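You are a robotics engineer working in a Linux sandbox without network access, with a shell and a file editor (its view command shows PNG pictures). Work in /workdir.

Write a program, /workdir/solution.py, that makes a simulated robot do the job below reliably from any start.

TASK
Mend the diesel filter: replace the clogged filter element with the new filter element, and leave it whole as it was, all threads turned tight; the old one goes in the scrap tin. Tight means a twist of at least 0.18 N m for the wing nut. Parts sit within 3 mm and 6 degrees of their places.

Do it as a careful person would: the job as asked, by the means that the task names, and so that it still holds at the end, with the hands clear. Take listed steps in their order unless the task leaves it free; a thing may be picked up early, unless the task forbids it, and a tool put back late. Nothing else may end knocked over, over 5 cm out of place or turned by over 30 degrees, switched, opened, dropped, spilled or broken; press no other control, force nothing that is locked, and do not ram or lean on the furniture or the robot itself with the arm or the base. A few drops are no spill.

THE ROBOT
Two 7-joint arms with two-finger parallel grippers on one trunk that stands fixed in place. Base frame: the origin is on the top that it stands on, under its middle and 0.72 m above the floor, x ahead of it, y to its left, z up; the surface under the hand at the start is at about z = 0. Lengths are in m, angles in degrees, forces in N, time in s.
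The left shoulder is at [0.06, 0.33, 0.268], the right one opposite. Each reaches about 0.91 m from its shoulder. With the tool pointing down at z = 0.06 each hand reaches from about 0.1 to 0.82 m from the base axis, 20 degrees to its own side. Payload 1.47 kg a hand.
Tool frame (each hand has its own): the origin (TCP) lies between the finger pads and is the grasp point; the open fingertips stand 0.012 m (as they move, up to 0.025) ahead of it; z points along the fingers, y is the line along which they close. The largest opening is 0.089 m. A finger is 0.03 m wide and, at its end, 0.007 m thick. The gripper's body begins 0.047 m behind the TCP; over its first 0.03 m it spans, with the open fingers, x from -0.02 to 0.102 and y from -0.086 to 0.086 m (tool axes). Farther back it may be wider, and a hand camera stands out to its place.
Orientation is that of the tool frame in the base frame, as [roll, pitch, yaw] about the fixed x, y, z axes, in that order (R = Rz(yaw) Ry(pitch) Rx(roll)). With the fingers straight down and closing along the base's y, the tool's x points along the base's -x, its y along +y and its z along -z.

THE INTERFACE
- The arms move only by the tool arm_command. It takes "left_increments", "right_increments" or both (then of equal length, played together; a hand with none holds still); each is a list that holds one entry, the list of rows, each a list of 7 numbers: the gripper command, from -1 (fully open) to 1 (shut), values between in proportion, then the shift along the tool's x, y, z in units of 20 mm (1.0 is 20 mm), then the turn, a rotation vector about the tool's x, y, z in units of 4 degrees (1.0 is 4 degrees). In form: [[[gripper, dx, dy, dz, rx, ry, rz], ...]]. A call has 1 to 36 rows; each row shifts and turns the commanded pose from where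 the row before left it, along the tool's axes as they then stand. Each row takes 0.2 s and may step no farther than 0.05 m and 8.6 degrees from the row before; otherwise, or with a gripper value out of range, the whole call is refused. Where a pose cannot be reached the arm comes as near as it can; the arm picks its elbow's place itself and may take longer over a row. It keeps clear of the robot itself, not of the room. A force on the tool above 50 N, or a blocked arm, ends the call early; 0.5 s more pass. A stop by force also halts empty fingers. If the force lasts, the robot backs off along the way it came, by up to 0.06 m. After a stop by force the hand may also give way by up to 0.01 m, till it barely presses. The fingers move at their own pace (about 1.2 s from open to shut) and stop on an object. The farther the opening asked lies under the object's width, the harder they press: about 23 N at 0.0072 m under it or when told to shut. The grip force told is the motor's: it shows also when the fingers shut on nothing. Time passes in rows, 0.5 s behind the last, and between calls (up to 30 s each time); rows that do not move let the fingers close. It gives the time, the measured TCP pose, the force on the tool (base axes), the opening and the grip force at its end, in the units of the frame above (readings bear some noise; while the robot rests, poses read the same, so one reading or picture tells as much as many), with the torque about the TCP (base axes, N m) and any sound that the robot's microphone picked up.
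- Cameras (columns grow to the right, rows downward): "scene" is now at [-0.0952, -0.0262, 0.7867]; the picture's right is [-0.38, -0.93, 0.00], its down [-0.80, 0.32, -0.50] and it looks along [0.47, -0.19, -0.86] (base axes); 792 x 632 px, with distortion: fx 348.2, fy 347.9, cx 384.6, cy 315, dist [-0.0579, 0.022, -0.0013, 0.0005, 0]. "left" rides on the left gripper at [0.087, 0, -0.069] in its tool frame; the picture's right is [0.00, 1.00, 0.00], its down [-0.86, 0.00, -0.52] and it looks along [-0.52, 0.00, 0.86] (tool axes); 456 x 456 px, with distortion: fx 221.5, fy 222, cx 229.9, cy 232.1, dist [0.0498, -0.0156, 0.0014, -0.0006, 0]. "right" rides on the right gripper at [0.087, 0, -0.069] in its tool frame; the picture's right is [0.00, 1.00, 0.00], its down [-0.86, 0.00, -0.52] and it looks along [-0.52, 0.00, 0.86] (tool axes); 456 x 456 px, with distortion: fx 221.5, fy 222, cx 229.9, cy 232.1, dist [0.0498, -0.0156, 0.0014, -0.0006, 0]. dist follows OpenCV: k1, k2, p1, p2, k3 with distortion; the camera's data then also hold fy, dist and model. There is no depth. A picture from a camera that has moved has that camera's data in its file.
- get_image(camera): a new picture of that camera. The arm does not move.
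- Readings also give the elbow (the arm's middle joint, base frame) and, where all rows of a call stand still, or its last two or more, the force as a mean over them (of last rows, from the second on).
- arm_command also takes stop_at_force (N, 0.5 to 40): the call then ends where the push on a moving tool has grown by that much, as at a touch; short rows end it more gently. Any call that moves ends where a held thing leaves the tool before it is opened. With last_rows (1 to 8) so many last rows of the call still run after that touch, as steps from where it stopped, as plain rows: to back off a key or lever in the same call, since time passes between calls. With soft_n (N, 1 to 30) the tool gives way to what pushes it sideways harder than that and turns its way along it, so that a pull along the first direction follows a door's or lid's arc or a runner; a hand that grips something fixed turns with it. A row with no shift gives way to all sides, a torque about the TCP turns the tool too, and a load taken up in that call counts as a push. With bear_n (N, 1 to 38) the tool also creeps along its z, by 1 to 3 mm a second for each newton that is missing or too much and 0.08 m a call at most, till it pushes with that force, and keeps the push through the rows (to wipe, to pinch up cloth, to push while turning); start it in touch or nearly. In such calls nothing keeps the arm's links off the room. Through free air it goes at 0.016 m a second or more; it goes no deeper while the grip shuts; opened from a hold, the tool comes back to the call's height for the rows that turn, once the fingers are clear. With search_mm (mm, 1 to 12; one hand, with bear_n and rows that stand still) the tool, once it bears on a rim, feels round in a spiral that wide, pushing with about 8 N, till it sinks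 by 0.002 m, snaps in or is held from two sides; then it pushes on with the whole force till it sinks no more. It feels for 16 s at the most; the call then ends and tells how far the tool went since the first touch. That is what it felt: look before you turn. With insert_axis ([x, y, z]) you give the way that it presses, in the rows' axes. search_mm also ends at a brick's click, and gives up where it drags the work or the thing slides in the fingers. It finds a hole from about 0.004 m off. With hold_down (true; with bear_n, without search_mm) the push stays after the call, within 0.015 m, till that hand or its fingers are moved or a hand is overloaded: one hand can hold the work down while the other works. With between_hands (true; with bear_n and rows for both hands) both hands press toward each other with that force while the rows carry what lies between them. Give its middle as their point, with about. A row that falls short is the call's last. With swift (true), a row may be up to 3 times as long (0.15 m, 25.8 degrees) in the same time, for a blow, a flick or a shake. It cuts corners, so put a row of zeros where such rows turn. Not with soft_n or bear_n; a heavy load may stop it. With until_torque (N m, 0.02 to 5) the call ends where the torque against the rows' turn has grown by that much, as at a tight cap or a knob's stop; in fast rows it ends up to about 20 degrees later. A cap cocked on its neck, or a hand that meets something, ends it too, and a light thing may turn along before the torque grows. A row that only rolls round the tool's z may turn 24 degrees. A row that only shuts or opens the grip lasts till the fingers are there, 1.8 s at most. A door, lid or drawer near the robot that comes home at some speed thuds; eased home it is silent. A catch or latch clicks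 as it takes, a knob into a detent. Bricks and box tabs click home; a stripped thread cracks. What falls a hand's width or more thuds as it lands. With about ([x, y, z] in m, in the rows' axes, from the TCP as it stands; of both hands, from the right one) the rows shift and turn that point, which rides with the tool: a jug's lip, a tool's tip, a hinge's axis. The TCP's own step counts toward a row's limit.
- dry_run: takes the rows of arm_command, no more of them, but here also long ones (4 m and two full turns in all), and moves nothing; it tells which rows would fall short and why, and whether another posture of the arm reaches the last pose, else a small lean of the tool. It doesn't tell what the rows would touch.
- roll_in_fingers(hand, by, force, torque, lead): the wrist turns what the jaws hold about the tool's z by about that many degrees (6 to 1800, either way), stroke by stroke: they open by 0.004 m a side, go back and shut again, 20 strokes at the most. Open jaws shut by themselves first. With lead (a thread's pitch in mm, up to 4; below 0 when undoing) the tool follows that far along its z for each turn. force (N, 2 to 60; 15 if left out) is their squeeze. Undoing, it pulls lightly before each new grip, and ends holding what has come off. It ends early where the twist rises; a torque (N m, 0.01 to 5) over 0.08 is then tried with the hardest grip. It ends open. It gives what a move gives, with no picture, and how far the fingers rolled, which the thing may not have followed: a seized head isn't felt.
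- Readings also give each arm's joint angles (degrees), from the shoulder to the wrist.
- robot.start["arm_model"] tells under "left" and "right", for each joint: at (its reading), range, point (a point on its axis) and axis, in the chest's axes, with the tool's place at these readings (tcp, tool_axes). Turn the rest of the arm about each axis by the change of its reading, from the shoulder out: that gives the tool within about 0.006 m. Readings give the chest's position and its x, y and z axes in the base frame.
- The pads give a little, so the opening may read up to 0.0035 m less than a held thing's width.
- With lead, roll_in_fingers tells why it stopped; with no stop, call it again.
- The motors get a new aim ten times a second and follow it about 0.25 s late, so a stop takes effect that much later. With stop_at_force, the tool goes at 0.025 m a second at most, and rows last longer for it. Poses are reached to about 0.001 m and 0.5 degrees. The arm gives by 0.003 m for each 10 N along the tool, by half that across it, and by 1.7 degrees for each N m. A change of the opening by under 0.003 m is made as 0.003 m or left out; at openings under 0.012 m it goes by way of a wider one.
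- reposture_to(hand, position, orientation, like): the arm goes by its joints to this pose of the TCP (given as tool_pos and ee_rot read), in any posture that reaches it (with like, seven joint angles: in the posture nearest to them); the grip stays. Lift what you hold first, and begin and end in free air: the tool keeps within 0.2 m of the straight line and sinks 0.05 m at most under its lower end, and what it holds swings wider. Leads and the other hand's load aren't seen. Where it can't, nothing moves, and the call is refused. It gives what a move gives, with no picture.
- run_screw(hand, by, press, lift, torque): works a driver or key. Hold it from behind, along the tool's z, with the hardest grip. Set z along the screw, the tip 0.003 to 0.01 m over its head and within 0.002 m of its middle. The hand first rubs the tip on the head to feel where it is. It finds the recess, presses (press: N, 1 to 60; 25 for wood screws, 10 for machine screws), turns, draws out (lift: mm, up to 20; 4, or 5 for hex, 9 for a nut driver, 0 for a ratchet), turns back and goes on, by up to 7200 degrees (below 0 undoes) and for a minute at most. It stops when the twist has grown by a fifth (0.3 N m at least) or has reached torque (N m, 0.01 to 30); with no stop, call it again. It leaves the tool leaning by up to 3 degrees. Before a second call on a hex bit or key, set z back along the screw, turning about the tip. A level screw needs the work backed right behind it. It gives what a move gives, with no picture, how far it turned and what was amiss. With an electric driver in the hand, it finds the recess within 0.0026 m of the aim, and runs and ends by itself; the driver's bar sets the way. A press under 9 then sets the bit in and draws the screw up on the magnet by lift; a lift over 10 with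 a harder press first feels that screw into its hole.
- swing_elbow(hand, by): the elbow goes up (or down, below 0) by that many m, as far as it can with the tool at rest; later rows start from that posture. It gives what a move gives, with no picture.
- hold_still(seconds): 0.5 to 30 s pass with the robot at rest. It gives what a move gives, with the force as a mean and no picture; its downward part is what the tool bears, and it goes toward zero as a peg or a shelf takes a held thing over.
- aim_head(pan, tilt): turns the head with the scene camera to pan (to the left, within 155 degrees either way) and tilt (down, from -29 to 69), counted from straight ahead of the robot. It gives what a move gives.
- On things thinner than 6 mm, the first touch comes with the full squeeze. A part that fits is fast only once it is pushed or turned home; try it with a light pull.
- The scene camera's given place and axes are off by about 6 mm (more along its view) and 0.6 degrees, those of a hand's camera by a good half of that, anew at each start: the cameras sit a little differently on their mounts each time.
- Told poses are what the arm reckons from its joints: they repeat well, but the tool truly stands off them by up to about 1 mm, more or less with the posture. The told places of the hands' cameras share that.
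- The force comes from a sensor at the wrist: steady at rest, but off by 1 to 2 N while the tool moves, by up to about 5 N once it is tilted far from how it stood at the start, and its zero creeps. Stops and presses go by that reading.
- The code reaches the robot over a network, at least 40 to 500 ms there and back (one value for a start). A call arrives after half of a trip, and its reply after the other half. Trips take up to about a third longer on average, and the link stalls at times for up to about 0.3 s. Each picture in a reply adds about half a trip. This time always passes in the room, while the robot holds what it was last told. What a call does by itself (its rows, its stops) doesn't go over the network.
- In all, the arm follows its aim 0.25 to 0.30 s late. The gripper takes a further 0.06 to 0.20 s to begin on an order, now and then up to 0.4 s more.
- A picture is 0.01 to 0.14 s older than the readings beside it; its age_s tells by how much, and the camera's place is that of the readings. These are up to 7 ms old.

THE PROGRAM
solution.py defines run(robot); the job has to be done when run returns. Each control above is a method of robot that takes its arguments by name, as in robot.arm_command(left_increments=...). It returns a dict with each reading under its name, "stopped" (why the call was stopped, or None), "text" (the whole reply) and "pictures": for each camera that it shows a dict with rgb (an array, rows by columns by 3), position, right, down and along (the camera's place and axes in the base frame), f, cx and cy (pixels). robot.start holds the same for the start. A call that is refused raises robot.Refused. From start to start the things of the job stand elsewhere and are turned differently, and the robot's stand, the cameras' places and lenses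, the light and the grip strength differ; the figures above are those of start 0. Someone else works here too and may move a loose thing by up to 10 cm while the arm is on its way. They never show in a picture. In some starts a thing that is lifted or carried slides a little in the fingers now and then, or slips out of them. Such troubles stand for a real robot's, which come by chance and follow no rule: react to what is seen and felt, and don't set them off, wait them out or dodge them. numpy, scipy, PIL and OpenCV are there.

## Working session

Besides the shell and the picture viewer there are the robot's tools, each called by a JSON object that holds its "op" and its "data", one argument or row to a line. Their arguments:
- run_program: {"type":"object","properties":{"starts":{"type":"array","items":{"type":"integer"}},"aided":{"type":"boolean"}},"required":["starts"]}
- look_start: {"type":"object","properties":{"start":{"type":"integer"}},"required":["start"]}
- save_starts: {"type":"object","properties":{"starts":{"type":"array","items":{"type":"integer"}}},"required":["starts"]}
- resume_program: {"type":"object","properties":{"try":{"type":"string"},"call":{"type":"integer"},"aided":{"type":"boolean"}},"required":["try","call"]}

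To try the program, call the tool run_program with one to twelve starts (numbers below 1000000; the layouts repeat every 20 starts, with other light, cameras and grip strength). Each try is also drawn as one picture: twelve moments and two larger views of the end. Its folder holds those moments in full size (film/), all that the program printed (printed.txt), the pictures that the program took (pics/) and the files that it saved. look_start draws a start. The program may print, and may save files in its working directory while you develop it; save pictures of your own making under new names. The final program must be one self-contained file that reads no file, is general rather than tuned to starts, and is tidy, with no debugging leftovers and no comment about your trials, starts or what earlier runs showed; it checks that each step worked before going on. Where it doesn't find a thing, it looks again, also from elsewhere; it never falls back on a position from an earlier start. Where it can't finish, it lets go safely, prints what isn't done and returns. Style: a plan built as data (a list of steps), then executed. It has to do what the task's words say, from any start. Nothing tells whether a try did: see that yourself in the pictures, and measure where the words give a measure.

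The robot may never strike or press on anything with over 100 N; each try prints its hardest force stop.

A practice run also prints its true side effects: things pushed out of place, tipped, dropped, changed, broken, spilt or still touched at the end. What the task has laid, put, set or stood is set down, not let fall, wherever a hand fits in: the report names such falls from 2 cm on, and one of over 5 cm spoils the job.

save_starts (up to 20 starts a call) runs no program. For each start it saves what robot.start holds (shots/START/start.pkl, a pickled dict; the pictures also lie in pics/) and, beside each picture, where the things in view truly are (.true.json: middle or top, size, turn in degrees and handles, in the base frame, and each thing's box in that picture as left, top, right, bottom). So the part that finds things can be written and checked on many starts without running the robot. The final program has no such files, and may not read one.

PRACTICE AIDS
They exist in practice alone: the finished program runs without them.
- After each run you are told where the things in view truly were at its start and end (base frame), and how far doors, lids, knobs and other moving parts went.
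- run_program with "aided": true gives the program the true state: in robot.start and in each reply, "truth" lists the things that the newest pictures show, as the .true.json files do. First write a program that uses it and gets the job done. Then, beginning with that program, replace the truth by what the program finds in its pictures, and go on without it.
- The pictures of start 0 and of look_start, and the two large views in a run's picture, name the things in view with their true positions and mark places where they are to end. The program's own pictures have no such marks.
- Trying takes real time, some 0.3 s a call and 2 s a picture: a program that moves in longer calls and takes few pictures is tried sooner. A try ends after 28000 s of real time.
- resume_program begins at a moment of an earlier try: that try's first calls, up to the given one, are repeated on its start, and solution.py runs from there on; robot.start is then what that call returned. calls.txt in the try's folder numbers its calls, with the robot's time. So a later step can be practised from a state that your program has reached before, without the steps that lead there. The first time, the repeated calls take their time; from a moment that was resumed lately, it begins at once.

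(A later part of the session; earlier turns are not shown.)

```bash
cd /workdir && cat src/10_geometry.py src/20_vision.py
```

```text
"""Replaces the element of a diesel filter.

The right hand's camera finds each thing by fitting a model of its shape to the edges in the pictures. The hand
takes the filter apart, puts the clogged element in the scrap tin and builds the filter up again round the new one.
Each step checks its outcome by sight or touch, and begins anew if a part has been moved or has slipped.
The plan is the list PLAN at the end.
"""
from contextlib import suppress
from dataclasses import dataclass, replace
from functools import cached_property, lru_cache
from itertools import chain, filterfalse, islice, product
from typing import NamedTuple

import cv2
import numpy as np
from scipy.spatial.transform import Rotation

MM = 0.001
UP = np.array([0.0, 0.0, 1.0])


# ---------------------------------------------------------------- geometry

def turn(axes, degrees):
    return Rotation.from_euler(axes, degrees, degrees=True).as_matrix()


def at(point, z):
    """The point moved to the height z."""
    return np.array([point[0], point[1], z], float)


def length(vectors):
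    return np.sqrt(np.einsum('...i,...i', vectors, vectors))


def unit(vectors):
    return vectors / np.maximum(length(vectors), 1e-12)[..., None]


def heading(vector):
    return float(np.degrees(np.arctan2(vector[1], vector[0])))


def wrapped(degrees, period=360):
    return (degrees + period / 2) % period - period / 2


def lattice(*axes):
    return np.stack(np.meshgrid(*axes, indexing='ij'), -1).reshape(-1, len(axes))


def patch(middle, half, spacing):
    """A square grid of spots (x, y) round the middle."""
    return middle[:2] + lattice(*[np.arange(-half, half + 1e-6, spacing)] * 2)


class Pose:
    """A frame: its origin and its axes (as columns) in the frame above it."""

    def __init__(self, origin=(0, 0, 0), axes=np.eye(3)):
        self.origin, self.axes = np.array(origin, float), np.array(axes, float)

    def outward(self, points):
        return points @ self.axes.T + self.origin

    def inward(self, points):
        return (points - self.origin) @ self.axes

    def __matmul__(self, other):
        return Pose(self.outward(other.origin), self.axes @ other.axes)

    def inverse(self):
        return Pose(-self.origin @ self.axes, self.axes.T)

    def nudged(self, step):
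        """Shifted by step[:3] and turned about its origin by the rotation vector step[3:]."""
        return Pose(self.origin + step[:3], Rotation.from_rotvec(step[3:]).as_matrix() @ self.axes)

    @property
    def yaw(self):
        return heading(self.axes[:, 0])

    @property
    def tilt(self):
        return float(np.degrees(np.arccos(np.clip(self.axes[2, 2], -1, 1))))


# ---------------------------------------------------------------- shapes

class Piece:
    """A solid made from an outline (mm, counter-clockwise, across and up).

    The outline is swept round the z axis, or round a rectangular core of the given half
    sides. With a thickness it is a flat blade in the xz plane instead, mirrored in x.
    So many last corners of the outline as `dark` tells lie too deep inside to be seen.
    """
    CELL = 0.25 * MM
    RIM = 0.02

    def __init__(self, outline, core=(0, 0), thickness=0, dark=0, place=Pose()):
        self.outline, self.core = np.array(outline, float) * MM, np.array(core, float) * MM
        self.thickness, self.lit, self.place = thickness * MM, self.outline[:len(outline) - dark], place
        self.corner = np.array([-self.RIM, self.outline[:, 1].min() - self.RIM])
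        cells = np.ceil((self.outline.max(0) + self.RIM - self.corner) / self.CELL).astype(int)
        solid = np.zeros(cells[::-1], np.uint8)
        for side in (1, -1):
            cv2.fillPoly(solid, [np.rint((self.outline * [side, 1] - self.corner) / self.CELL).astype(np.int32)], 1)
        outside, inside = (cv2.distanceTransform(m, cv2.DIST_L2, 5) for m in (1 - solid, solid))
        self.chart = (outside - np.maximum(inside - 1, 0)).T * self.CELL

    def distance(self, points):
        """Signed distance from the surface."""
        p = self.place.inward(points)
        x, y = np.abs(p[..., 0]), np.abs(p[..., 1])
        across = x if self.thickness else np.hypot(np.maximum(x - self.core[0], 0), np.maximum(y - self.core[1], 0))
        i, j = (across - self.corner[0]) / self.CELL, (p[..., 2] - self.corner[1]) / self.CELL
        ic, jc = np.minimum(i, self.chart.shape[0] - 1), np.clip(j, 0, self.chart.shape[1] - 1)
        distance = self.chart[(ic + 0.5).astype(int), (jc + 0.5).astype(int)] + np.hypot(i - ic, j - jc) * self.CELL
        return np.maximum(distance, y - self.thickness / 2) if self.thickness else distance

    def sides(self):
        return zip(self.outline, np.roll(self.outline, -1, 0))

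    def ring(self, radius, z, spacing):
        count = 4 * int(np.clip(np.ceil(1.6 * radius / spacing), 1 if self.core.any() else 3, 16))
        angles = (np.arange(count) + 0.5) * 2 * np.pi / count
        rays = np.c_[np.cos(angles), np.sin(angles)]
        corners = np.c_[radius / np.cos(np.pi / count) * rays + np.sign(rays) * self.core, np.full(count, z)]
        return list(zip(corners, np.roll(corners, -1, 0)))

    def creases(self, spacing):
        """The sharp edges, as pairs of end points."""
        if self.thickness:
            half = self.thickness / 2
            return [(np.array([m * a[0], y0, a[1]]), np.array([m * c[0], y1, c[1]])) for a, b in self.sides()
                    for m in (1, -1) for y0, c, y1 in ((half, b, half), (-half, b, -half), (half, a, -half))]
        return [line for radius, z in self.lit if radius > 0 for line in self.ring(radius, z, spacing)]

    def contours(self, eye):
        """The lines along which the swept faces turn away from the eye, as pairs of end points."""
        if self.thickness or self.core.any():
            return []
        eye, lines = self.place.inward(eye), []
        for (r0, z0), (r1, z1) in self.sides():
            if z1 - z0 > 2.5 * MM:
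                cosine = (r0 + (r1 - r0) * (eye[2] - z0) / (z1 - z0)) / max(np.hypot(eye[0], eye[1]), 1e-9)
                for side in (1, -1) if abs(cosine) < 1 else ():
                    angle = np.arctan2(eye[1], eye[0]) + side * np.arccos(cosine)
                    ray = np.array([np.cos(angle), np.sin(angle), 0])
                    lines.append((r0 * ray + z0 * UP, r1 * ray + z1 * UP))
        return lines

    def strokes(self, lines, spacing):
        """Cuts lines into short strokes: their middles and their spans."""
        middles, spans = [np.zeros((0, 3))], [np.zeros((0, 3))]
        for a, b in lines:
            count = max(1, round(length(b - a) / spacing))
            middles.append(a + np.outer((np.arange(count) + 0.5) / count, b - a))
            spans.append(np.tile((b - a) / count, (count, 1)))
        return self.place.outward(np.vstack(middles)), np.vstack(spans) @ self.place.axes.T

    def faces(self, spacing):
        """Points spread over the surface, with their outward normals."""
        if self.thickness:
            middle = self.outline.mean(0)
            spots = np.vstack([[middle], middle + 0.6 * (self.outline - middle)])
            found = [(m * x, s * self.thickness / 2, z, 0, s, 0) for x, z in spots for m in (1, -1) for s in (1, -1)]
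        else:
            found = []
            for a, b in self.sides():
                count, (dr, dz) = round(length(b - a) / spacing + 0.2), unit(b - a)
                for radius, z in a + np.outer((np.arange(count) + 0.5) / max(count, 1), b - a):
                    if radius > 0:
                        middles = self.strokes(self.ring(radius, z, spacing), spacing)
                        points, spans = self.place.inward(middles[0]), unit(middles[1] @ self.place.axes)
                        found += list(np.c_[points, dz * spans[:, 1], -dz * spans[:, 0], np.full(len(points), -dr)])
        found = np.array(found).reshape(-1, 6)
        return self.place.outward(found[:, :3]), found[:, 3:] @ self.place.axes.T


class Shape:
    """A rigid thing made of pieces; its origin is the middle of its foot."""

    def __init__(self, *pieces, spacing):
        self.pieces, self.spacing = pieces, spacing * MM
        self.creases = self._join(p.strokes(p.creases(self.spacing), self.spacing) for p in pieces)
        self.skin, self.normals = self._join(p.faces(2 * self.spacing) for p in pieces)
        self.hull = np.vstack([self.creases[0], self.skin])
        self.middle = UP * (self.hull[:, 2].max() + self.hull[:, 2].min()) / 2
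        self.height = self.hull[:, 2].max()
        self.radius = length(self.hull[:, :2]).max()
        self.reach = length(self.hull - self.middle).max()

    @staticmethod
    def _join(pairs):
        return tuple(np.vstack(column) for column in zip(*pairs))

    def distance(self, points):
        return np.min([piece.distance(points) for piece in self.pieces], axis=0)

    def edges(self, eye):
        """The strokes that may show as edges from the eye: their middles and their spans."""
        return self._join([self.creases] + [p.strokes(p.contours(eye), self.spacing) for p in self.pieces])

    def hides(self, points, eye, steps=24):
        """Whether the shape stands between each of the points and the eye."""
        rays = unit(eye - points)
        nearest = np.sum((self.middle - points) * rays, -1)
        chord = np.sqrt(np.maximum(self.reach ** 2 - length(self.middle - points) ** 2 + nearest ** 2, 0))
        first, last = np.maximum(nearest - chord, 0.8 * MM), nearest + chord
        crossing, hidden = np.flatnonzero(last > first), np.zeros(len(points), bool)
        way = first[crossing, None] + (last - first)[crossing, None] * np.linspace(0, 1, steps) ** 1.6
        marched = points[crossing, None] + way[..., None] * rays[crossing, None]
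        hidden[crossing] = (self.distance(marched) < -0.3 * MM).any(-1)
        return hidden


def tube(inner, outer, height):
    return [(inner, 0), (outer, 0), (outer, height), (inner, height)]


def nipple(side):
    outline = [(0, 35), (9, 35), (9, 50), (4.5, 50), (4.5, 68), (0, 68)]
    return Piece(outline, place=Pose(28.5 * MM * UP, turn('y', 90 * side)))


def bolt_hole(x, y):
    return Piece([(0, 11), (4.5, 12), (0, 12)], place=Pose((x * MM, y * MM, 0)))


NUT = Shape(Piece([(5.1, 0), (10.4, 0), (8.6, 12), (5.1, 12)]),
            Piece([(9.6, 2.6), (20, 6.3), (24.5, 16.6), (21, 23.5), (13.6, 23.1), (8.4, 12)], thickness=4), spacing=2)
WASHER = Shape(Piece(tube(6, 14.9, 5)), spacing=2)
COVER = Shape(Piece([(32.5, 6), (37, 6), (37, 0), (40, 0), (40, 8.7), (36.1, 9), (35.8, 47.6), (32.3, 54), (12, 54),
                     (12, 69), (6, 69), (6, 50), (32.5, 50)], dark=2), spacing=4)
PLATE = Shape(Piece([(5.7, 0), (21.8, 0), (22, 2.8), (10, 3), (9.8, 14), (5.7, 14)]), spacing=2.5)
ELEMENT = Shape(Piece([(9.4, 0), (25.9, 0), (25.9, 2.4), (25.9, 67.6), (25.9, 70), (9.4, 70)]), spacing=4)
BODY = Shape(Piece(tube(0, 1, 12), core=(69, 44)),
             Piece([(0, 12), (35.7, 12), (35.7, 62), (31.4, 62), (31.4, 20), (0, 20)]),
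             Piece([(0, 20), (5, 20), (5, 136), (3.3, 138), (0, 138)]),
             nipple(1), nipple(-1), *(bolt_hole(x, y) for x in (57, -57) for y in (32, -32)), spacing=4)
TIN = Shape(Piece([(0, 0), (9, 0), (10.5, 35), (7.5, 34.5), (6.4, 3), (0, 3)], core=(44.4, 39.4)), spacing=6)
BOARD = Shape(Piece(tube(0, 1, 15), core=(162.5, 133.5)), spacing=12)


# ---------------------------------------------------------------- vision

# Each material's colour (a, b of CIELAB) at these lightnesses.
LIGHTNESS = (5, 15, 30, 45, 60, 75, 88, 97)
MATERIALS = {
    'steel': [(0, 0), (1, 2), (2, 3), (2, 3), (1, 1), (1, 1), (1, 0), (0, 0)],
    'copper': [(15, 9), (21, 20), (27, 30), (31, 36), (28, 41), (17, 40), (5, 31), (-2, 13)],
    'brass': [(4, 6), (8, 19), (8, 31), (7, 38), (5, 44), (0, 47), (-3, 40), (-7, 24)],
    'paint': [(17, 7), (30, 20), (39, 28), (44, 28), (37, 22), (24, 14), (12, 8), (6, 5)],
    'paper': [(6, 7), (11, 20), (14, 34), (18, 44), (17, 53), (12, 58), (4, 55), (-4, 40)],
    'soot': [(1, 2), (2, 7), (3, 9), (4, 11), (3, 10), (2, 9), (2, 7), (0, 4)],
    'wood': [(3, 6), (7, 14), (8, 18), (9, 22), (9, 25), (8, 25), (6, 20), (2, 10)],
    'stone': [(1, 2), (2, 5), (2, 6), (3, 7), (3, 8), (3, 8), (2, 5), (1, 2)],
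}
WOOD_RGB = np.array([160, 127, 93])

# A finger's thickness (second column) by the distance behind its tip.
FINGER = np.array([(0, 7), (18, 7), (19, 13), (41, 13), (43, 18), (49, 20), (62, 32), (68, 48)]) * MM


def fingertip(opening):
    """How far the fingertips stand ahead of the grasp point."""
    return float(np.interp(opening / MM, [30, 40, 50, 60, 75, 89], [25, 24, 22.8, 21, 17, 12])) * MM


@dataclass
class Thing:
    shape: Shape
    pose: Pose

    @property
    def middle(self):
        return self.pose.outward(self.shape.middle)

    @cached_property
    def points(self):
        return self.pose.outward(self.shape.hull)

    def distance(self, points):
        return self.shape.distance(self.pose.inward(points))

    def carried(self, motion):
        return Thing(self.shape, motion @ self.pose)

    def nudged(self, step):
        """Shifted by step[:3] and turned about its middle by step[3:]."""
        pivot = Pose(self.shape.middle)
        return Thing(self.shape, (self.pose @ pivot).nudged(np.asarray(step, float)) @ pivot.inverse())


def centred(shape, middle, axes):
    return Thing(shape, Pose(middle - axes @ shape.middle, axes))


def upright(shape, spot, z, yaw=0.0):
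    return Thing(shape, Pose(at(spot, z), turn('z', yaw)))


class Mount:
    """What is known of a hand's camera beyond what its pictures tell."""

    def __init__(self):
        self.offset = Pose()        # its true frame in its told frame
        self.bias = np.zeros(3)     # how far its told places stand off the told places of the tool
        self.seat = None            # its told frame in the tool's frame
        self.gain = np.ones(3)      # takes out its colour cast


class View:
    """A picture from a hand's camera, with the pose and the opening of that hand."""

    def __init__(self, picture, mount, tool, opening):
        left, _, right = np.linalg.svd(np.array([picture[k] for k in ('right', 'down', 'along')], float).T)
        self.told, self.told_tool = Pose(picture['position'], left @ right), tool
        self.mount, self.opening, self.rgb = mount, opening, np.asarray(picture['rgb'])
        self.lens = np.array([[picture['f'], 0, picture['cx']], [0, picture['fy'], picture['cy']], [0, 0, 1]], float)
        self.distortion = np.array(picture['dist'], float)
        self.size = np.array(self.rgb.shape[1::-1])
        self.tints = {}

    def refresh(self):
        """Forgets what was worked out with an earlier state of the mount."""
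        self.tints = {}
        for name in ('lab', 'hand', 'grain'):
            vars(self).pop(name, None)

    @property
    def camera(self):
        return Pose(-self.mount.bias) @ self.told @ self.mount.offset

    @property
    def tool(self):
< truncated lines 339-394 >
...          for piece in thing.shape.pieces:
                points = thing.points[np.abs(piece.distance(thing.shape.hull)) < MM]
                cv2.fillConvexPoly(mask, cv2.convexHull(np.rint(self.project(points)).astype(np.int32)), 0)
        return cv2.erode(mask, np.ones((5, 5), np.uint8))

    def sample(self, image, pixels):
        column, row = np.moveaxis(np.clip(np.rint(pixels).astype(int), 0, self.size - 1), -1, 0)
        return image[row, column]

    def shows(self, points, things=(), steps=24):
        """Whether each point is in the picture, and not behind the hand or one of the things."""
        cover = self.sample(self.hand, self.project(points))
        between = np.abs(self.tool.inward(points)[:, 1]) < self.opening / 2 - 1.5 * MM
        seen, eye = (cover == 0) | (cover == 1) & between, self.camera.origin
        for thing in things:
            seen[seen] = ~thing.shape.hides(thing.pose.inward(points[seen]), thing.pose.inward(eye), steps)
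        return seen

    def trace(self, thing, others=(), steps=48):
        """The thing's edges that should show: their middles and spans in its own frame."""
        middles, spans = thing.shape.edges(thing.pose.inward(self.camera.origin))
        seen = self.shows(thing.pose.outward(middles), (thing, *others), steps)
        return middles[seen], spans[seen]

    def draw(self, pose, middles, spans):
        """Strokes as the picture should show them: their pixels, unit normals and lengths."""
        first, last = self.project(pose.outward(np.array([middles - spans / 2, middles + spans / 2])))
        along = last - first
        return (first + last) / 2, unit(along)[:, ::-1] * [1, -1], np.minimum(length(along), 6)

    def probe(self, pixels, normals, spread):
        """Looks across each stroke for an edge: how far off it lies, and how plain it is (0 to 1)."""
        if not len(pixels):
            return np.zeros(0), np.zeros(0)
        across = np.arange(-np.ceil(2.5 * spread) - 1, np.ceil(2.5 * spread) + 1.25, 0.5)
        line = pixels[:, None] + across[:, None] * normals[:, None]
        along = (normals[:, ::-1] * [1, -1])[:, None]
        left, middle, right = (cv2.remap(self.lab, (line + side * along).astype(np.float32), None, cv2.INTER_CUBIC)
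                               for side in (-1, 0, 1))
        colours = (left + middle + right) / 3
        slope = length(colours[:, 2:] - colours[:, :-2])
        drift = length(right - left)[:, 2:-2] / 2
        before, peak, after = slope[:, :-2], slope[:, 1:-1], slope[:, 2:]
        plain = peak ** 2 / (peak ** 2 + 2.0 ** 2 + 3 * drift ** 2) * ((peak >= before) & (peak > after))
        offsets = across[2:-2] + 0.25 * (after - before) / np.maximum(2 * peak - before - after, 1e-6) * (plain > 0)
        best = np.argmax(plain * peak ** 0.3 * np.exp(-0.5 * (offsets / spread) ** 2), axis=1)[:, None]
        return np.take_along_axis(offsets, best, 1)[:, 0], np.take_along_axis(plain, best, 1)[:, 0]

    def pull(self, points, normals):
        """How many pixels each point moves along its normal for each metre that it moves in the base frame."""
        camera = self.camera
        local = camera.inward(points)
        inward = -np.sum(normals * local[:, :2], -1) / local[:, 2]
        return (np.c_[normals, inward] * self.lens[0, 0] / local[:, 2:]) @ camera.axes.T

    def sweep(self, image, anchors, offsets, weights):
        """For each anchor pixel, the weighted sum of the image at the offsets from it."""
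        anchors, offsets = (np.rint(p).astype(int) @ [1, self.size[0]] for p in (anchors, offsets))
        return (np.take(image, anchors[:, None] + offsets, mode='clip') @ weights.astype(image.dtype)).real

    def match(self, anchors, offsets, normals, lengths):
        """How well the picture's edges agree with strokes that are laid at the offsets from each anchor."""
        return self.sweep(self.grain, anchors, offsets, lengths * (normals[:, 0] - 1j * normals[:, 1]) ** 2)

    def slip(self, drawings, radius):
        """The shift of the drawn strokes, within the radius, that fits the picture best."""
        pixels, normals, lengths = (np.concatenate(column) for column in zip(*drawings))
        shifts = lattice(*[np.arange(-radius, radius + 1)] * 2)
        return shifts[np.argmax(self.match(shifts, pixels, normals, lengths) - 0.002 * lengths.sum() * length(shifts))]


def adjust(things, slacks, views, others=(), mount=None, spreads=(2.5, 2, 1.5, 1.2, 1, 0.8), slip=0):
    """Moves the things onto the edges in the views, and with them the camera's mount, if it is given.

    A slack holds the doubt in a thing's pose: m along and radians about the base axes.
    With slip, the drawing may at first be off by that many pixels in each view.
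    """
    things = list(things)
    firmness = 1 / np.square(np.concatenate([*slacks, [0.005] * 3 + [0.01] * 3]))
    total = np.zeros(len(firmness))
    for number, spread in enumerate(spreads):
        if number % 3 == 0:
            traces = [[view.trace(t, [o for o in (*things, *others) if o is not t]) for t in things] for view in views]
        normal, drive = np.diag(firmness), -firmness * total
        for view, strokes in zip(views, traces):
            camera = view.camera
            drawings = [view.draw(thing.pose, *own) for thing, own in zip(things, strokes)]
            shift = view.slip(drawings, slip) if slip and number < 2 else np.zeros(2)
            for index, (pixels, normals, lengths) in enumerate(drawings):
                offsets, plain = view.probe(pixels + shift, normals, spread)
                weights = lengths / 6 * plain / (spread ** 2 + 2 * offsets ** 2)
                points = things[index].pose.outward(strokes[index][0])
                pulls, rows = view.pull(points, normals), np.zeros((len(points), len(total)))
                rows[:, 6 * index:6 * index + 6] = np.c_[pulls, np.cross(points - things[index].middle, pulls)]
                if mount:
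                    rows[:, -6:] = -np.c_[pulls @ camera.axes, np.cross(points - camera.origin, pulls) @ camera.axes]
                normal += rows.T @ (rows * weights[:, None])
                drive += rows.T @ ((offsets + normals @ shift) * weights)
        step = np.linalg.solve(normal, drive)
        total += step
        things = [thing.nudged(own) for thing, own in zip(things, step.reshape(-1, 6))]
        if mount:
            mount.offset = mount.offset @ Pose().nudged(step[-6:])
    return things


@dataclass
class Sighting:
    """A thing as it was fitted to some views, and how well they bear it out."""
    thing: Thing
    edges: float     # the share of its edges that show where they should
    colour: float    # the mean tint of its faces
    extent: float    # the length of those edges, in pixels
    oddness: float = 0.0    # what speaks against its lying so, from 0 to 1

    @property
    def trust(self):
        return self.edges + 0.1 * max(self.colour, 0) - 0.6 * max(-0.55 - self.colour, 0)

    @property
    def luck(self):
        """The share of edges that a search may come upon by chance; it is larger for a small thing."""
        return 4 / np.sqrt(self.extent)

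    @property
    def score(self):
        return (self.edges + 0.25 * self.colour - 0.3 - 0.5 * self.oddness) * np.sqrt(self.extent)


def judge(thing, materials, views, others=()):
    found, extent, tints = 0.0, 1e-6, [0.0]
    skin, normals = thing.pose.outward(thing.shape.skin), thing.shape.normals @ thing.pose.axes.T
    for view in views:
        pixels, across, lengths = view.draw(thing.pose, *view.trace(thing, others))
        offsets, plain = view.probe(pixels, across, 1.0)
        found, extent = found + np.sum(lengths * plain * np.exp(-0.5 * (offsets / 0.9) ** 2)), extent + lengths.sum()
        facing = skin[np.sum(normals * unit(view.camera.origin - skin), -1) > 0.3]
        tints += list(view.sample(view.tint(materials), view.project(facing[view.shows(facing, (thing, *others))])))
    return Sighting(thing, found / extent, float(np.mean(tints)), extent)


def scan(shape, materials, views, spots, attitudes, floors, keep=8):
    """Tries the shape at all spots, in all attitudes, resting on each floor; gives the best few that differ."""
    feet = np.vstack([np.c_[spots, np.full(len(spots), z)] for z in floors])
    sides = np.array([0.27, 0.27, 0.14]) * (min(view.camera.origin[2] for view in views) - max(floors))
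    span = np.ptp(feet, axis=0) + 1e-6
    tiles = np.floor((feet - feet.min(0)) * np.ceil(span / sides) / span) @ [1, 100, 10000]    # one drawing serves each
    found = []
    for axes in attitudes:
        rest = -np.min((shape.hull - shape.middle) @ axes[2])
        for tile in np.unique(tiles):
            middles = feet[tiles == tile] + rest * UP
            thing = centred(shape, middles.mean(0), axes)
            skin, normals = thing.pose.outward(shape.skin), shape.normals @ axes.T
            total, extent = np.zeros(len(middles)), 1e-6
            for view in views:
                anchors, anchor = view.project(middles), view.project(thing.middle)
                if np.any(np.abs(anchor / view.size - [0.5, 0.4]) > 0.5):
                    continue
                eye = thing.pose.inward(view.camera.origin)
                strokes = np.array(shape.edges(eye))
                strokes = strokes[:, ::1 + strokes.shape[1] // 250]
                pixels, across, lengths = view.draw(thing.pose, *strokes[:, ~shape.hides(strokes[0], eye, 10)])
                facing = skin[np.sum(normals * unit(view.camera.origin - skin), -1) > 0.3]
                facing = view.project(facing[::1 + len(facing) // 30]) - anchor
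                weights = np.full(len(facing), 0.12 * lengths.sum() / max(len(facing), 1))
                total += view.match(anchors, pixels - anchor, across, lengths)
                total += view.sweep(view.tint(materials), anchors, facing, weights)
                extent += lengths.sum()
            best = np.argmax(total)
            found.append((total[best] / np.sqrt(extent) - 0.1 * np.sqrt(extent), centred(shape, middles[best], axes)))
    chosen = []
    for _, thing in sorted(found, key=lambda entry: -entry[0]):
        if len(chosen) < keep and all(apart(thing, other) > 0.3 * shape.reach for other in chosen):
            chosen.append(thing)
    return chosen


def settle(starts, materials, views, others, slack=(0.01,) * 3 + (0.4,) * 3, rounds=2, oddness=None):
    """Fits each of the starting things to the views; then shakes the best fit, to get it out of a false rest.

    Oddness, if given, tells how much speaks against a pose.
    """
    def fit(start):
        thing, = adjust([start], [slack], views, others, spreads=(4, 3.5, 3, 2.5, 2, 1.5, 1.2, 1, 0.8))
        return replace(judge(thing, materials, views, others), oddness=oddness(thing, others) if oddness else 0)

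    best = max(map(fit, starts), key=lambda sighting: sighting.score)
    sizes = np.minimum(slack, [0.004] * 3 + [0.2] * 3)
    shakes = np.diag(sizes)[sizes > [0.002] * 3 + [0.1] * 3]
    for _ in range(rounds):
        tried = [fit(best.thing.nudged(step)) for step in (*shakes, *-shakes)]
        before, best = best, max([best, *tried], key=lambda sighting: sighting.score)
        if best.score < before.score + 0.5:
            break
    return best


def apart(thing, other):
    """How far the first thing's surface strays from that of the second."""
    return float(np.max(np.abs(other.distance(thing.points[::3]))))


def leads(shape, materials, views, known, around, earlier=None):
    """Places worth a closer look, best first: they show the materials and differ from the earlier views, if any.

    They lie level with the point `around`, and those near it count more. `known` are the things whose
    places are known; `earlier` holds views from the same poses and what was known then.
    """
    cell, height = 2 * MM, around[2]
    xs, ys = np.arange(0, 0.8, cell), np.arange(-0.55, 0.55, cell)
    points = np.c_[lattice(xs, ys), np.full(len(xs) * len(ys), height)].reshape(len(xs), len(ys), 3)
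    total, count = np.zeros(points.shape[:2], np.float32), np.zeros(points.shape[:2], np.float32)
    for number, view in enumerate(views):
        pixels = view.project(points).astype(np.float32)
        clear = cv2.remap(view.clear(known), pixels, None, cv2.INTER_NEAREST)
        evidence = cv2.remap(view.tint(materials), pixels, None, cv2.INTER_LINEAR)
        if earlier:
            past, past_pixels = earlier[0][number], earlier[0][number].project(points).astype(np.float32)
            both = clear * cv2.remap(past.clear(earlier[1]), past_pixels, None, cv2.INTER_NEAREST)
            change = cv2.remap(view.lab, pixels, None, cv2.INTER_LINEAR)
            change -= cv2.remap(past.lab, past_pixels, None, cv2.INTER_LINEAR)
            drift = cv2.medianBlur(np.clip(change * both[..., None] * 2 + 128, 0, 255).astype(np.uint8), 61) / 2 - 64
            changed = np.clip((length((change - drift) * [0.6, 1, 1]) - 4) / 7, 0, 1)
            evidence = np.where(both, changed * (0.6 + 0.5 * evidence), 0.3 * evidence)
        total += clear * np.maximum(evidence, 0)
        count += clear
    size = 0.4 * shape.reach / cell
    heat = cv2.GaussianBlur(total, (0, 0), size) / (cv2.GaussianBlur(count, (0, 0), size) + 0.5)
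    heat = (heat / (1 + (length(points - around) / 0.4) ** 4)).astype(np.float32)
    peaks = (heat == cv2.dilate(heat, np.ones((25, 25), np.uint8))) & (heat > 0.04)
    return points[peaks][np.argsort(-heat[peaks])], np.sort(heat[peaks])[::-1]


def calibrate(mount, views, things, slacks):
    """Finds how the camera sits on its hand, from views of upright things all round; gives their poses too."""
    rows = np.vstack([np.c_[view.told_tool.axes, np.eye(3)[:, :2]] for view in views])
    gaps = np.concatenate([view.told.origin - view.told_tool.origin for view in views])
    fitted = np.linalg.lstsq(rows, gaps, rcond=None)[0]
    turns = Rotation.from_matrix([view.told_tool.axes.T @ view.told.axes for view in views])
    mount.seat, mount.bias = Pose(fitted[:3], turns.mean().as_matrix()), at(fitted[3:], 0)
    things = adjust(things, slacks, views, mount=mount, spreads=(2.5, 2.5, 2), slip=14)
    return adjust(things, slacks, views, mount=mount, spreads=(2, 1.5, 1.2, 1, 0.8, 0.8))


def board_spots(board, margin, spacing):
    """A grid of points on top of the board that keeps the margin from its edges."""
    halves = BOARD.hull.max(0)[:2] - margin
    axes = [np.linspace(-half, half, round(2 * half / spacing) + 1) for half in halves]
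    return board.pose.outward(lattice(*axes, [BOARD.height]))


def balance(mount, views, board, things):
    """Finds the camera's colour cast from the bare wood of the board."""
    points = board_spots(board, margin=0.015, spacing=0.02)
    colours = np.vstack([view.sample(view.rgb, view.project(points[view.shows(points, things)])) for view in views])
    gain = WOOD_RGB / np.median(colours, axis=0)
    mount.gain = gain / gain[1]
```

```bash
cd /workdir && sed -n 92,152p src/20_vision.py; cat src/30_motion.py
```

```text
    @property
    def tool(self):
        """The tool's pose; the camera's told place is steadier than the tool's own reading."""
        return Pose(-self.mount.bias) @ self.told @ self.mount.seat.inverse() if self.mount.seat else self.told_tool

    def project(self, points):
        local, (k1, k2, p1, p2, k3) = self.camera.inward(points), self.distortion
        flat = local[..., :2] / np.maximum(local[..., 2:], 1e-3)
        r2 = np.minimum(flat[..., :1] ** 2 + flat[..., 1:] ** 2, 2.5)
        swell = 1 + r2 * (k1 + r2 * (k2 + r2 * k3)) + 2 * (p2 * flat[..., :1] + p1 * flat[..., 1:])
        return (flat * swell + r2 * [p2, p1]) * self.lens.diagonal()[:2] + self.lens[:2, 2]

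    @cached_property
    def lab(self):
        balanced = np.clip(self.rgb * self.mount.gain / 255, 0, 1).astype(np.float32)
        return cv2.cvtColor(cv2.GaussianBlur(balanced, (0, 0), 0.6), cv2.COLOR_RGB2Lab)

    @cached_property
    def hand(self):
        """1 where the picture shows a finger, 2 where it shows the gripper's body or is at its border."""
        mask, tip, gap = np.zeros(self.size[::-1], np.uint8), fingertip(self.opening), self.opening / 2
        for side in (1, -1):
            for pair in zip(FINGER, FINGER[1:]):
                corners = [(x, side * y, tip - back + 0.5 * MM) for back, thickness in pair
                           for x in (-0.015, 0.015) for y in (gap - 0.5 * MM, gap + thickness + MM)]
                outline = np.rint(self.project(self.tool.outward(np.array(corners)))).astype(np.int32)
                cv2.fillConvexPoly(mask, cv2.convexHull(outline), 1)
        mask[round(0.84 * self.size[1]):] = mask[:3] = mask[:, :3] = mask[:, -3:] = 2
        return mask

    @cached_property
    def grain(self):
        """For each pixel, how plain an edge runs there (size) and across which direction (half the angle)."""
        dx, dy = (cv2.Scharr(self.lab, -1, *order) / 32 for order in ((1, 0), (0, 1)))
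        tensor = np.dstack([np.sum(dx * dx - dy * dy, -1), np.sum(2 * dx * dy, -1)])
        size = length(tensor)
        around = cv2.GaussianBlur(np.sqrt(size), (0, 0), 2.5) ** 2
        tensor *= ((self.hand == 0) / (size + 0.7 * around + 3))[..., None]
        return cv2.GaussianBlur(tensor.astype(np.float32), (0, 0), 0.9).view(np.complex64)[..., 0]

    def likeness(self, material):
        light, colour = self.lab[..., 0], self.lab[..., 1:]
        usual = np.dstack([np.interp(light, LIGHTNESS, channel) for channel in np.transpose(MATERIALS[material])])
        return np.exp(-0.5 * (length(colour - usual) / (4 + 0.14 * length(usual))) ** 2)

    def tint(self, materials):
        """For each pixel, from -1 to 1, how much more it looks like one of the materials than like the bench."""
        if materials not in self.tints:
            own, bench = (np.max([self.likeness(m) for m in group], 0) for group in (materials, ('wood', 'stone')))
            dark = np.clip((38 - self.lab[..., 0]) / 16, 0, 1) if 'soot' in materials else 0
            self.tints[materials] = ((own - bench * (1 - dark) - 0.3 * (1 - own)) * (self.hand == 0)).astype(np.float32)
        return self.tints[materials]

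    def clear(self, things):
        """1 where the picture shows neither the hand nor one of the things."""
        mask = (self.hand == 0).astype(np.uint8)
        for thing in things:
            for piece in thing.shape.pieces:
                points = thing.points[np.abs(piece.distance(thing.shape.hull)) < MM]
                cv2.fillConvexPoly(mask, cv2.convexHull(np.rint(self.project(points)).astype(np.int32)), 0)


# ---------------------------------------------------------------- motion

FULLY_OPEN = 0.0887
SHOULDER = (0.06, -0.33)                            # the right one
PLAY = np.diag([0.0004] * 3 + [0.004] * 3) ** 2     # the variance with which an arm rests off its aim


class Trouble(Exception):
    """Something did not go as it should."""


class Shortfall(Trouble):
    """An arm did not get where it was sent."""


class Stance(NamedTuple):
    """A pose of the tool and an opening of its jaws.

    At yaw 0 the tool points down and closes along y, with its camera on the robot's side.
    Lean tips it about the line along which it closes, so that the camera rises.
    """
    position: np.ndarray
    yaw: float
    lean: float = 0.0
    opening: float = FULLY_OPEN
    roll: float = 0.0

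    @property
    def pose(self):
        return Pose(self.position, turn('ZXY', [self.yaw, self.roll, 180 + self.lean]))

    def but(self, **changes):
        return self._replace(**changes)

    def posed(self, pose):
        """The stance with that pose, and with its yaw wound like this one's."""
        yaw, roll, pitch = Rotation.from_matrix(pose.axes).as_euler('ZXY', degrees=True)
        return Stance(pose.origin, self.yaw + wrapped(yaw - self.yaw), wrapped(pitch - 180), self.opening, roll)

    def gap(self, pose):
        """How far the stance is from the pose; a degree counts as a millimetre."""
        step = pose.inverse() @ self.pose
        return length(step.origin) + np.degrees(Rotation.from_matrix(step.axes).magnitude()) * MM

    def shifted(self, step):
        return self.but(position=self.position + step)

    def at_height(self, z):
        return self.but(position=at(self.position, z))

    def toward(self, goal, step=0.03, swing=8.0):
        """The stances on the straight way to the goal, at most step (m) and swing (degrees) apart."""
        first, last = (np.array([*s.position, s.yaw, s.lean, s.roll]) for s in (self, goal))
        count = int(np.ceil(max(length((last - first)[:3]) / step, length((last - first)[3:]) / swing, 1) - 1e-6))
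        rows = np.linspace(first, last, count + 1)[1:]
        return [Stance(row[:3].round(4), row[3], row[4], goal.opening, row[5]) for row in rows]

    def through(self, goals, step=0.03, swing=8.0):
        return [stance for start, goal in zip([self, *goals], goals) for stance in start.toward(goal, step, swing)]


@lru_cache(maxsize=None)
def hand_hull(millimetres):
    """Points on the fingers, the gripper, its camera and the wrist, in the tool's frame, at that opening."""
    gap, tip, parts = millimetres * MM / 2, fingertip(millimetres * MM), []
    for back in np.arange(0, tip + 0.047, 0.006):
        outer = min(gap + np.interp(back, *FINGER.T), 0.086)
        parts.append(lattice(np.linspace(-0.015, 0.015, 5), [-outer, -gap, gap, outer], [tip - back]))
    parts.append(lattice([-0.023, 0, 0.023], np.linspace(-0.088, 0.088, 13), [-0.045, -0.061, -0.077]))
    parts.append(lattice(np.linspace(0.04, 0.105, 5), np.linspace(-0.06, 0.06, 9), [-0.045, -0.077]))
    parts.append(lattice([-0.044, 0.05, 0.105], np.linspace(-0.06, 0.06, 7), [-0.078, -0.105, -0.135, -0.16]))
    parts.append(lattice([-0.05, 0, 0.05], [-0.05, 0, 0.05], np.linspace(-0.32, -0.185, 6)))
    return np.vstack(parts)


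def outline(stance):
    """The hand's hull in that stance, in the base frame."""
    return stance.pose.outward(hand_hull(round(stance.opening / MM)))


class Hand:
    """One arm with its gripper and its camera.

    The arm adds each step to its aim, which it doesn't tell; so the aim is kept count of here.
    """

    def __init__(self, robot, side):
        self.robot, self.side, self.reading, self.mount = robot, side, robot.start, Mount()
        self.reset(Stance(np.zeros(3), 0).posed(self.pose))

    def read(self, name):
        return np.array(self.reading[f'{self.side}_{name}'], float)

    @property
    def pose(self):
        return Pose(self.read('tool_pos'), turn('xyz', self.read('ee_rot')))

    @property
    def opening(self):
        return float(self.read('width'))

    def miss(self, stance):
        return stance.gap(self.pose)

    def reset(self, aim):
        """Begins the count anew from a guess at the aim."""
        self.aim, self.anchor, self.doubt = aim, aim.position, 3 * PLAY

    def reckon(self):
        """Trues the aim by the reading, as a Kalman filter does; for use in free air."""
        pose, aim, lever = self.pose, self.aim.pose, np.eye(6)
        lever[:3, 3:] = np.cross(np.eye(3), aim.origin - self.anchor).T
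        doubt = lever @ self.doubt @ lever.T + 0.05 * PLAY
        gain = doubt @ np.linalg.inv(doubt + PLAY)
        error = np.r_[pose.origin - aim.origin, Rotation.from_matrix(pose.axes @ aim.axes.T).as_rotvec()]
        self.aim, self.anchor, self.doubt = self.aim.posed(aim.nudged(gain @ error)), aim.origin, doubt - gain @ doubt

    def rows(self, path):
        rows = []
        for before, after in zip([self.aim, *path], path):
            step = before.pose.inverse() @ after.pose
            spin = Rotation.from_matrix(step.axes).as_rotvec(degrees=True)
            rows.append([max(1 - 2 * after.opening / FULLY_OPEN, -1), *step.origin / 0.02, *spin / 4])
        return {f'{self.side}_increments': [np.round(rows, 6).tolist()]}

    def follow(self, path, **guard):
        """Goes through the stances; False if the guard (stop_at_force on an upright way, until_torque) ended that."""
        for first in range(0, len(path), 36):
            start, leg = self.aim, path[first:first + 36]
            self.reading = self.robot.arm_command(**self.rows(leg), **guard)
            self.aim, stopped, text = leg[-1], self.reading['stopped'], self.reading['text']
            if "on the row's line" in text:
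                self.aim = min(leg, key=self.miss).at_height(self.pose.origin[2])
                self.doubt = self.doubt + PLAY * [0.3, 0.3, 3, 0, 0, 0]
                return False
            if stopped or 'out of reach' in text or self.miss(self.aim) > 8 * MM:
                self.reset(min([start, *leg], key=self.miss).posed(self.pose).but(opening=leg[-1].opening))
                if 'grew' in text:
                    return False
                if 'left the tool' in text:
                    raise Trouble('the part has slipped out of the hand')
                raise Shortfall(f'the {self.side} arm did not get there: {stopped or "out of reach"}')
        return True

    def move(self, goal, step=0.03, swing=8.0, **guard):
        return self.follow(self.aim.toward(goal, step, swing), **guard)

    def set_jaws(self, opening):
        self.move(self.aim.but(opening=opening))

    def feel_down(self, z, step, force):
        """Sinks toward the height z till the force tells of a touch; gives how far above z that was."""
        self.move(self.aim.at_height(z), step, stop_at_force=force)
        return self.aim.position[2] - z

    def rest(self, seconds=0.5):
        self.reading = self.robot.hold_still(seconds=seconds)

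    def reaches(self, goals):
        """Whether the arm can go through these stances from where it is."""
        try:
            return 'fall short' not in self.robot.dry_run(**self.rows(self.aim.through(goals, 0.2, 45)))['text']
        except self.robot.Refused:
            return False

    @property
    def cramp(self):
        """How far the upper arm has rolled; the arm lets it drift, till its joints come to their ends."""
        return abs(self.read('joint angles')[2])

    def reposture(self, goal):
        """Goes to the stance by the joints, into the usual posture with the elbow up."""
        bearing = heading(goal.position[:2] - SHOULDER)
        joints = [bearing, 20, 0, 100, 0, 70, float(np.clip(bearing - 180 - goal.yaw, -165, 165))]
        orientation = Rotation.from_matrix(goal.pose.axes).as_euler('xyz', degrees=True)
        self.reading = self.robot.reposture_to(hand=self.side, position=goal.position.tolist(),
                                               orientation=orientation.tolist(), like=joints)
        self.reset(goal.but(opening=self.aim.opening).posed(self.pose))

    def look(self):
        picture = self.robot.get_image(camera=self.side)['pictures'][self.side]
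        return View(picture, self.mount, self.pose, self.opening)
```

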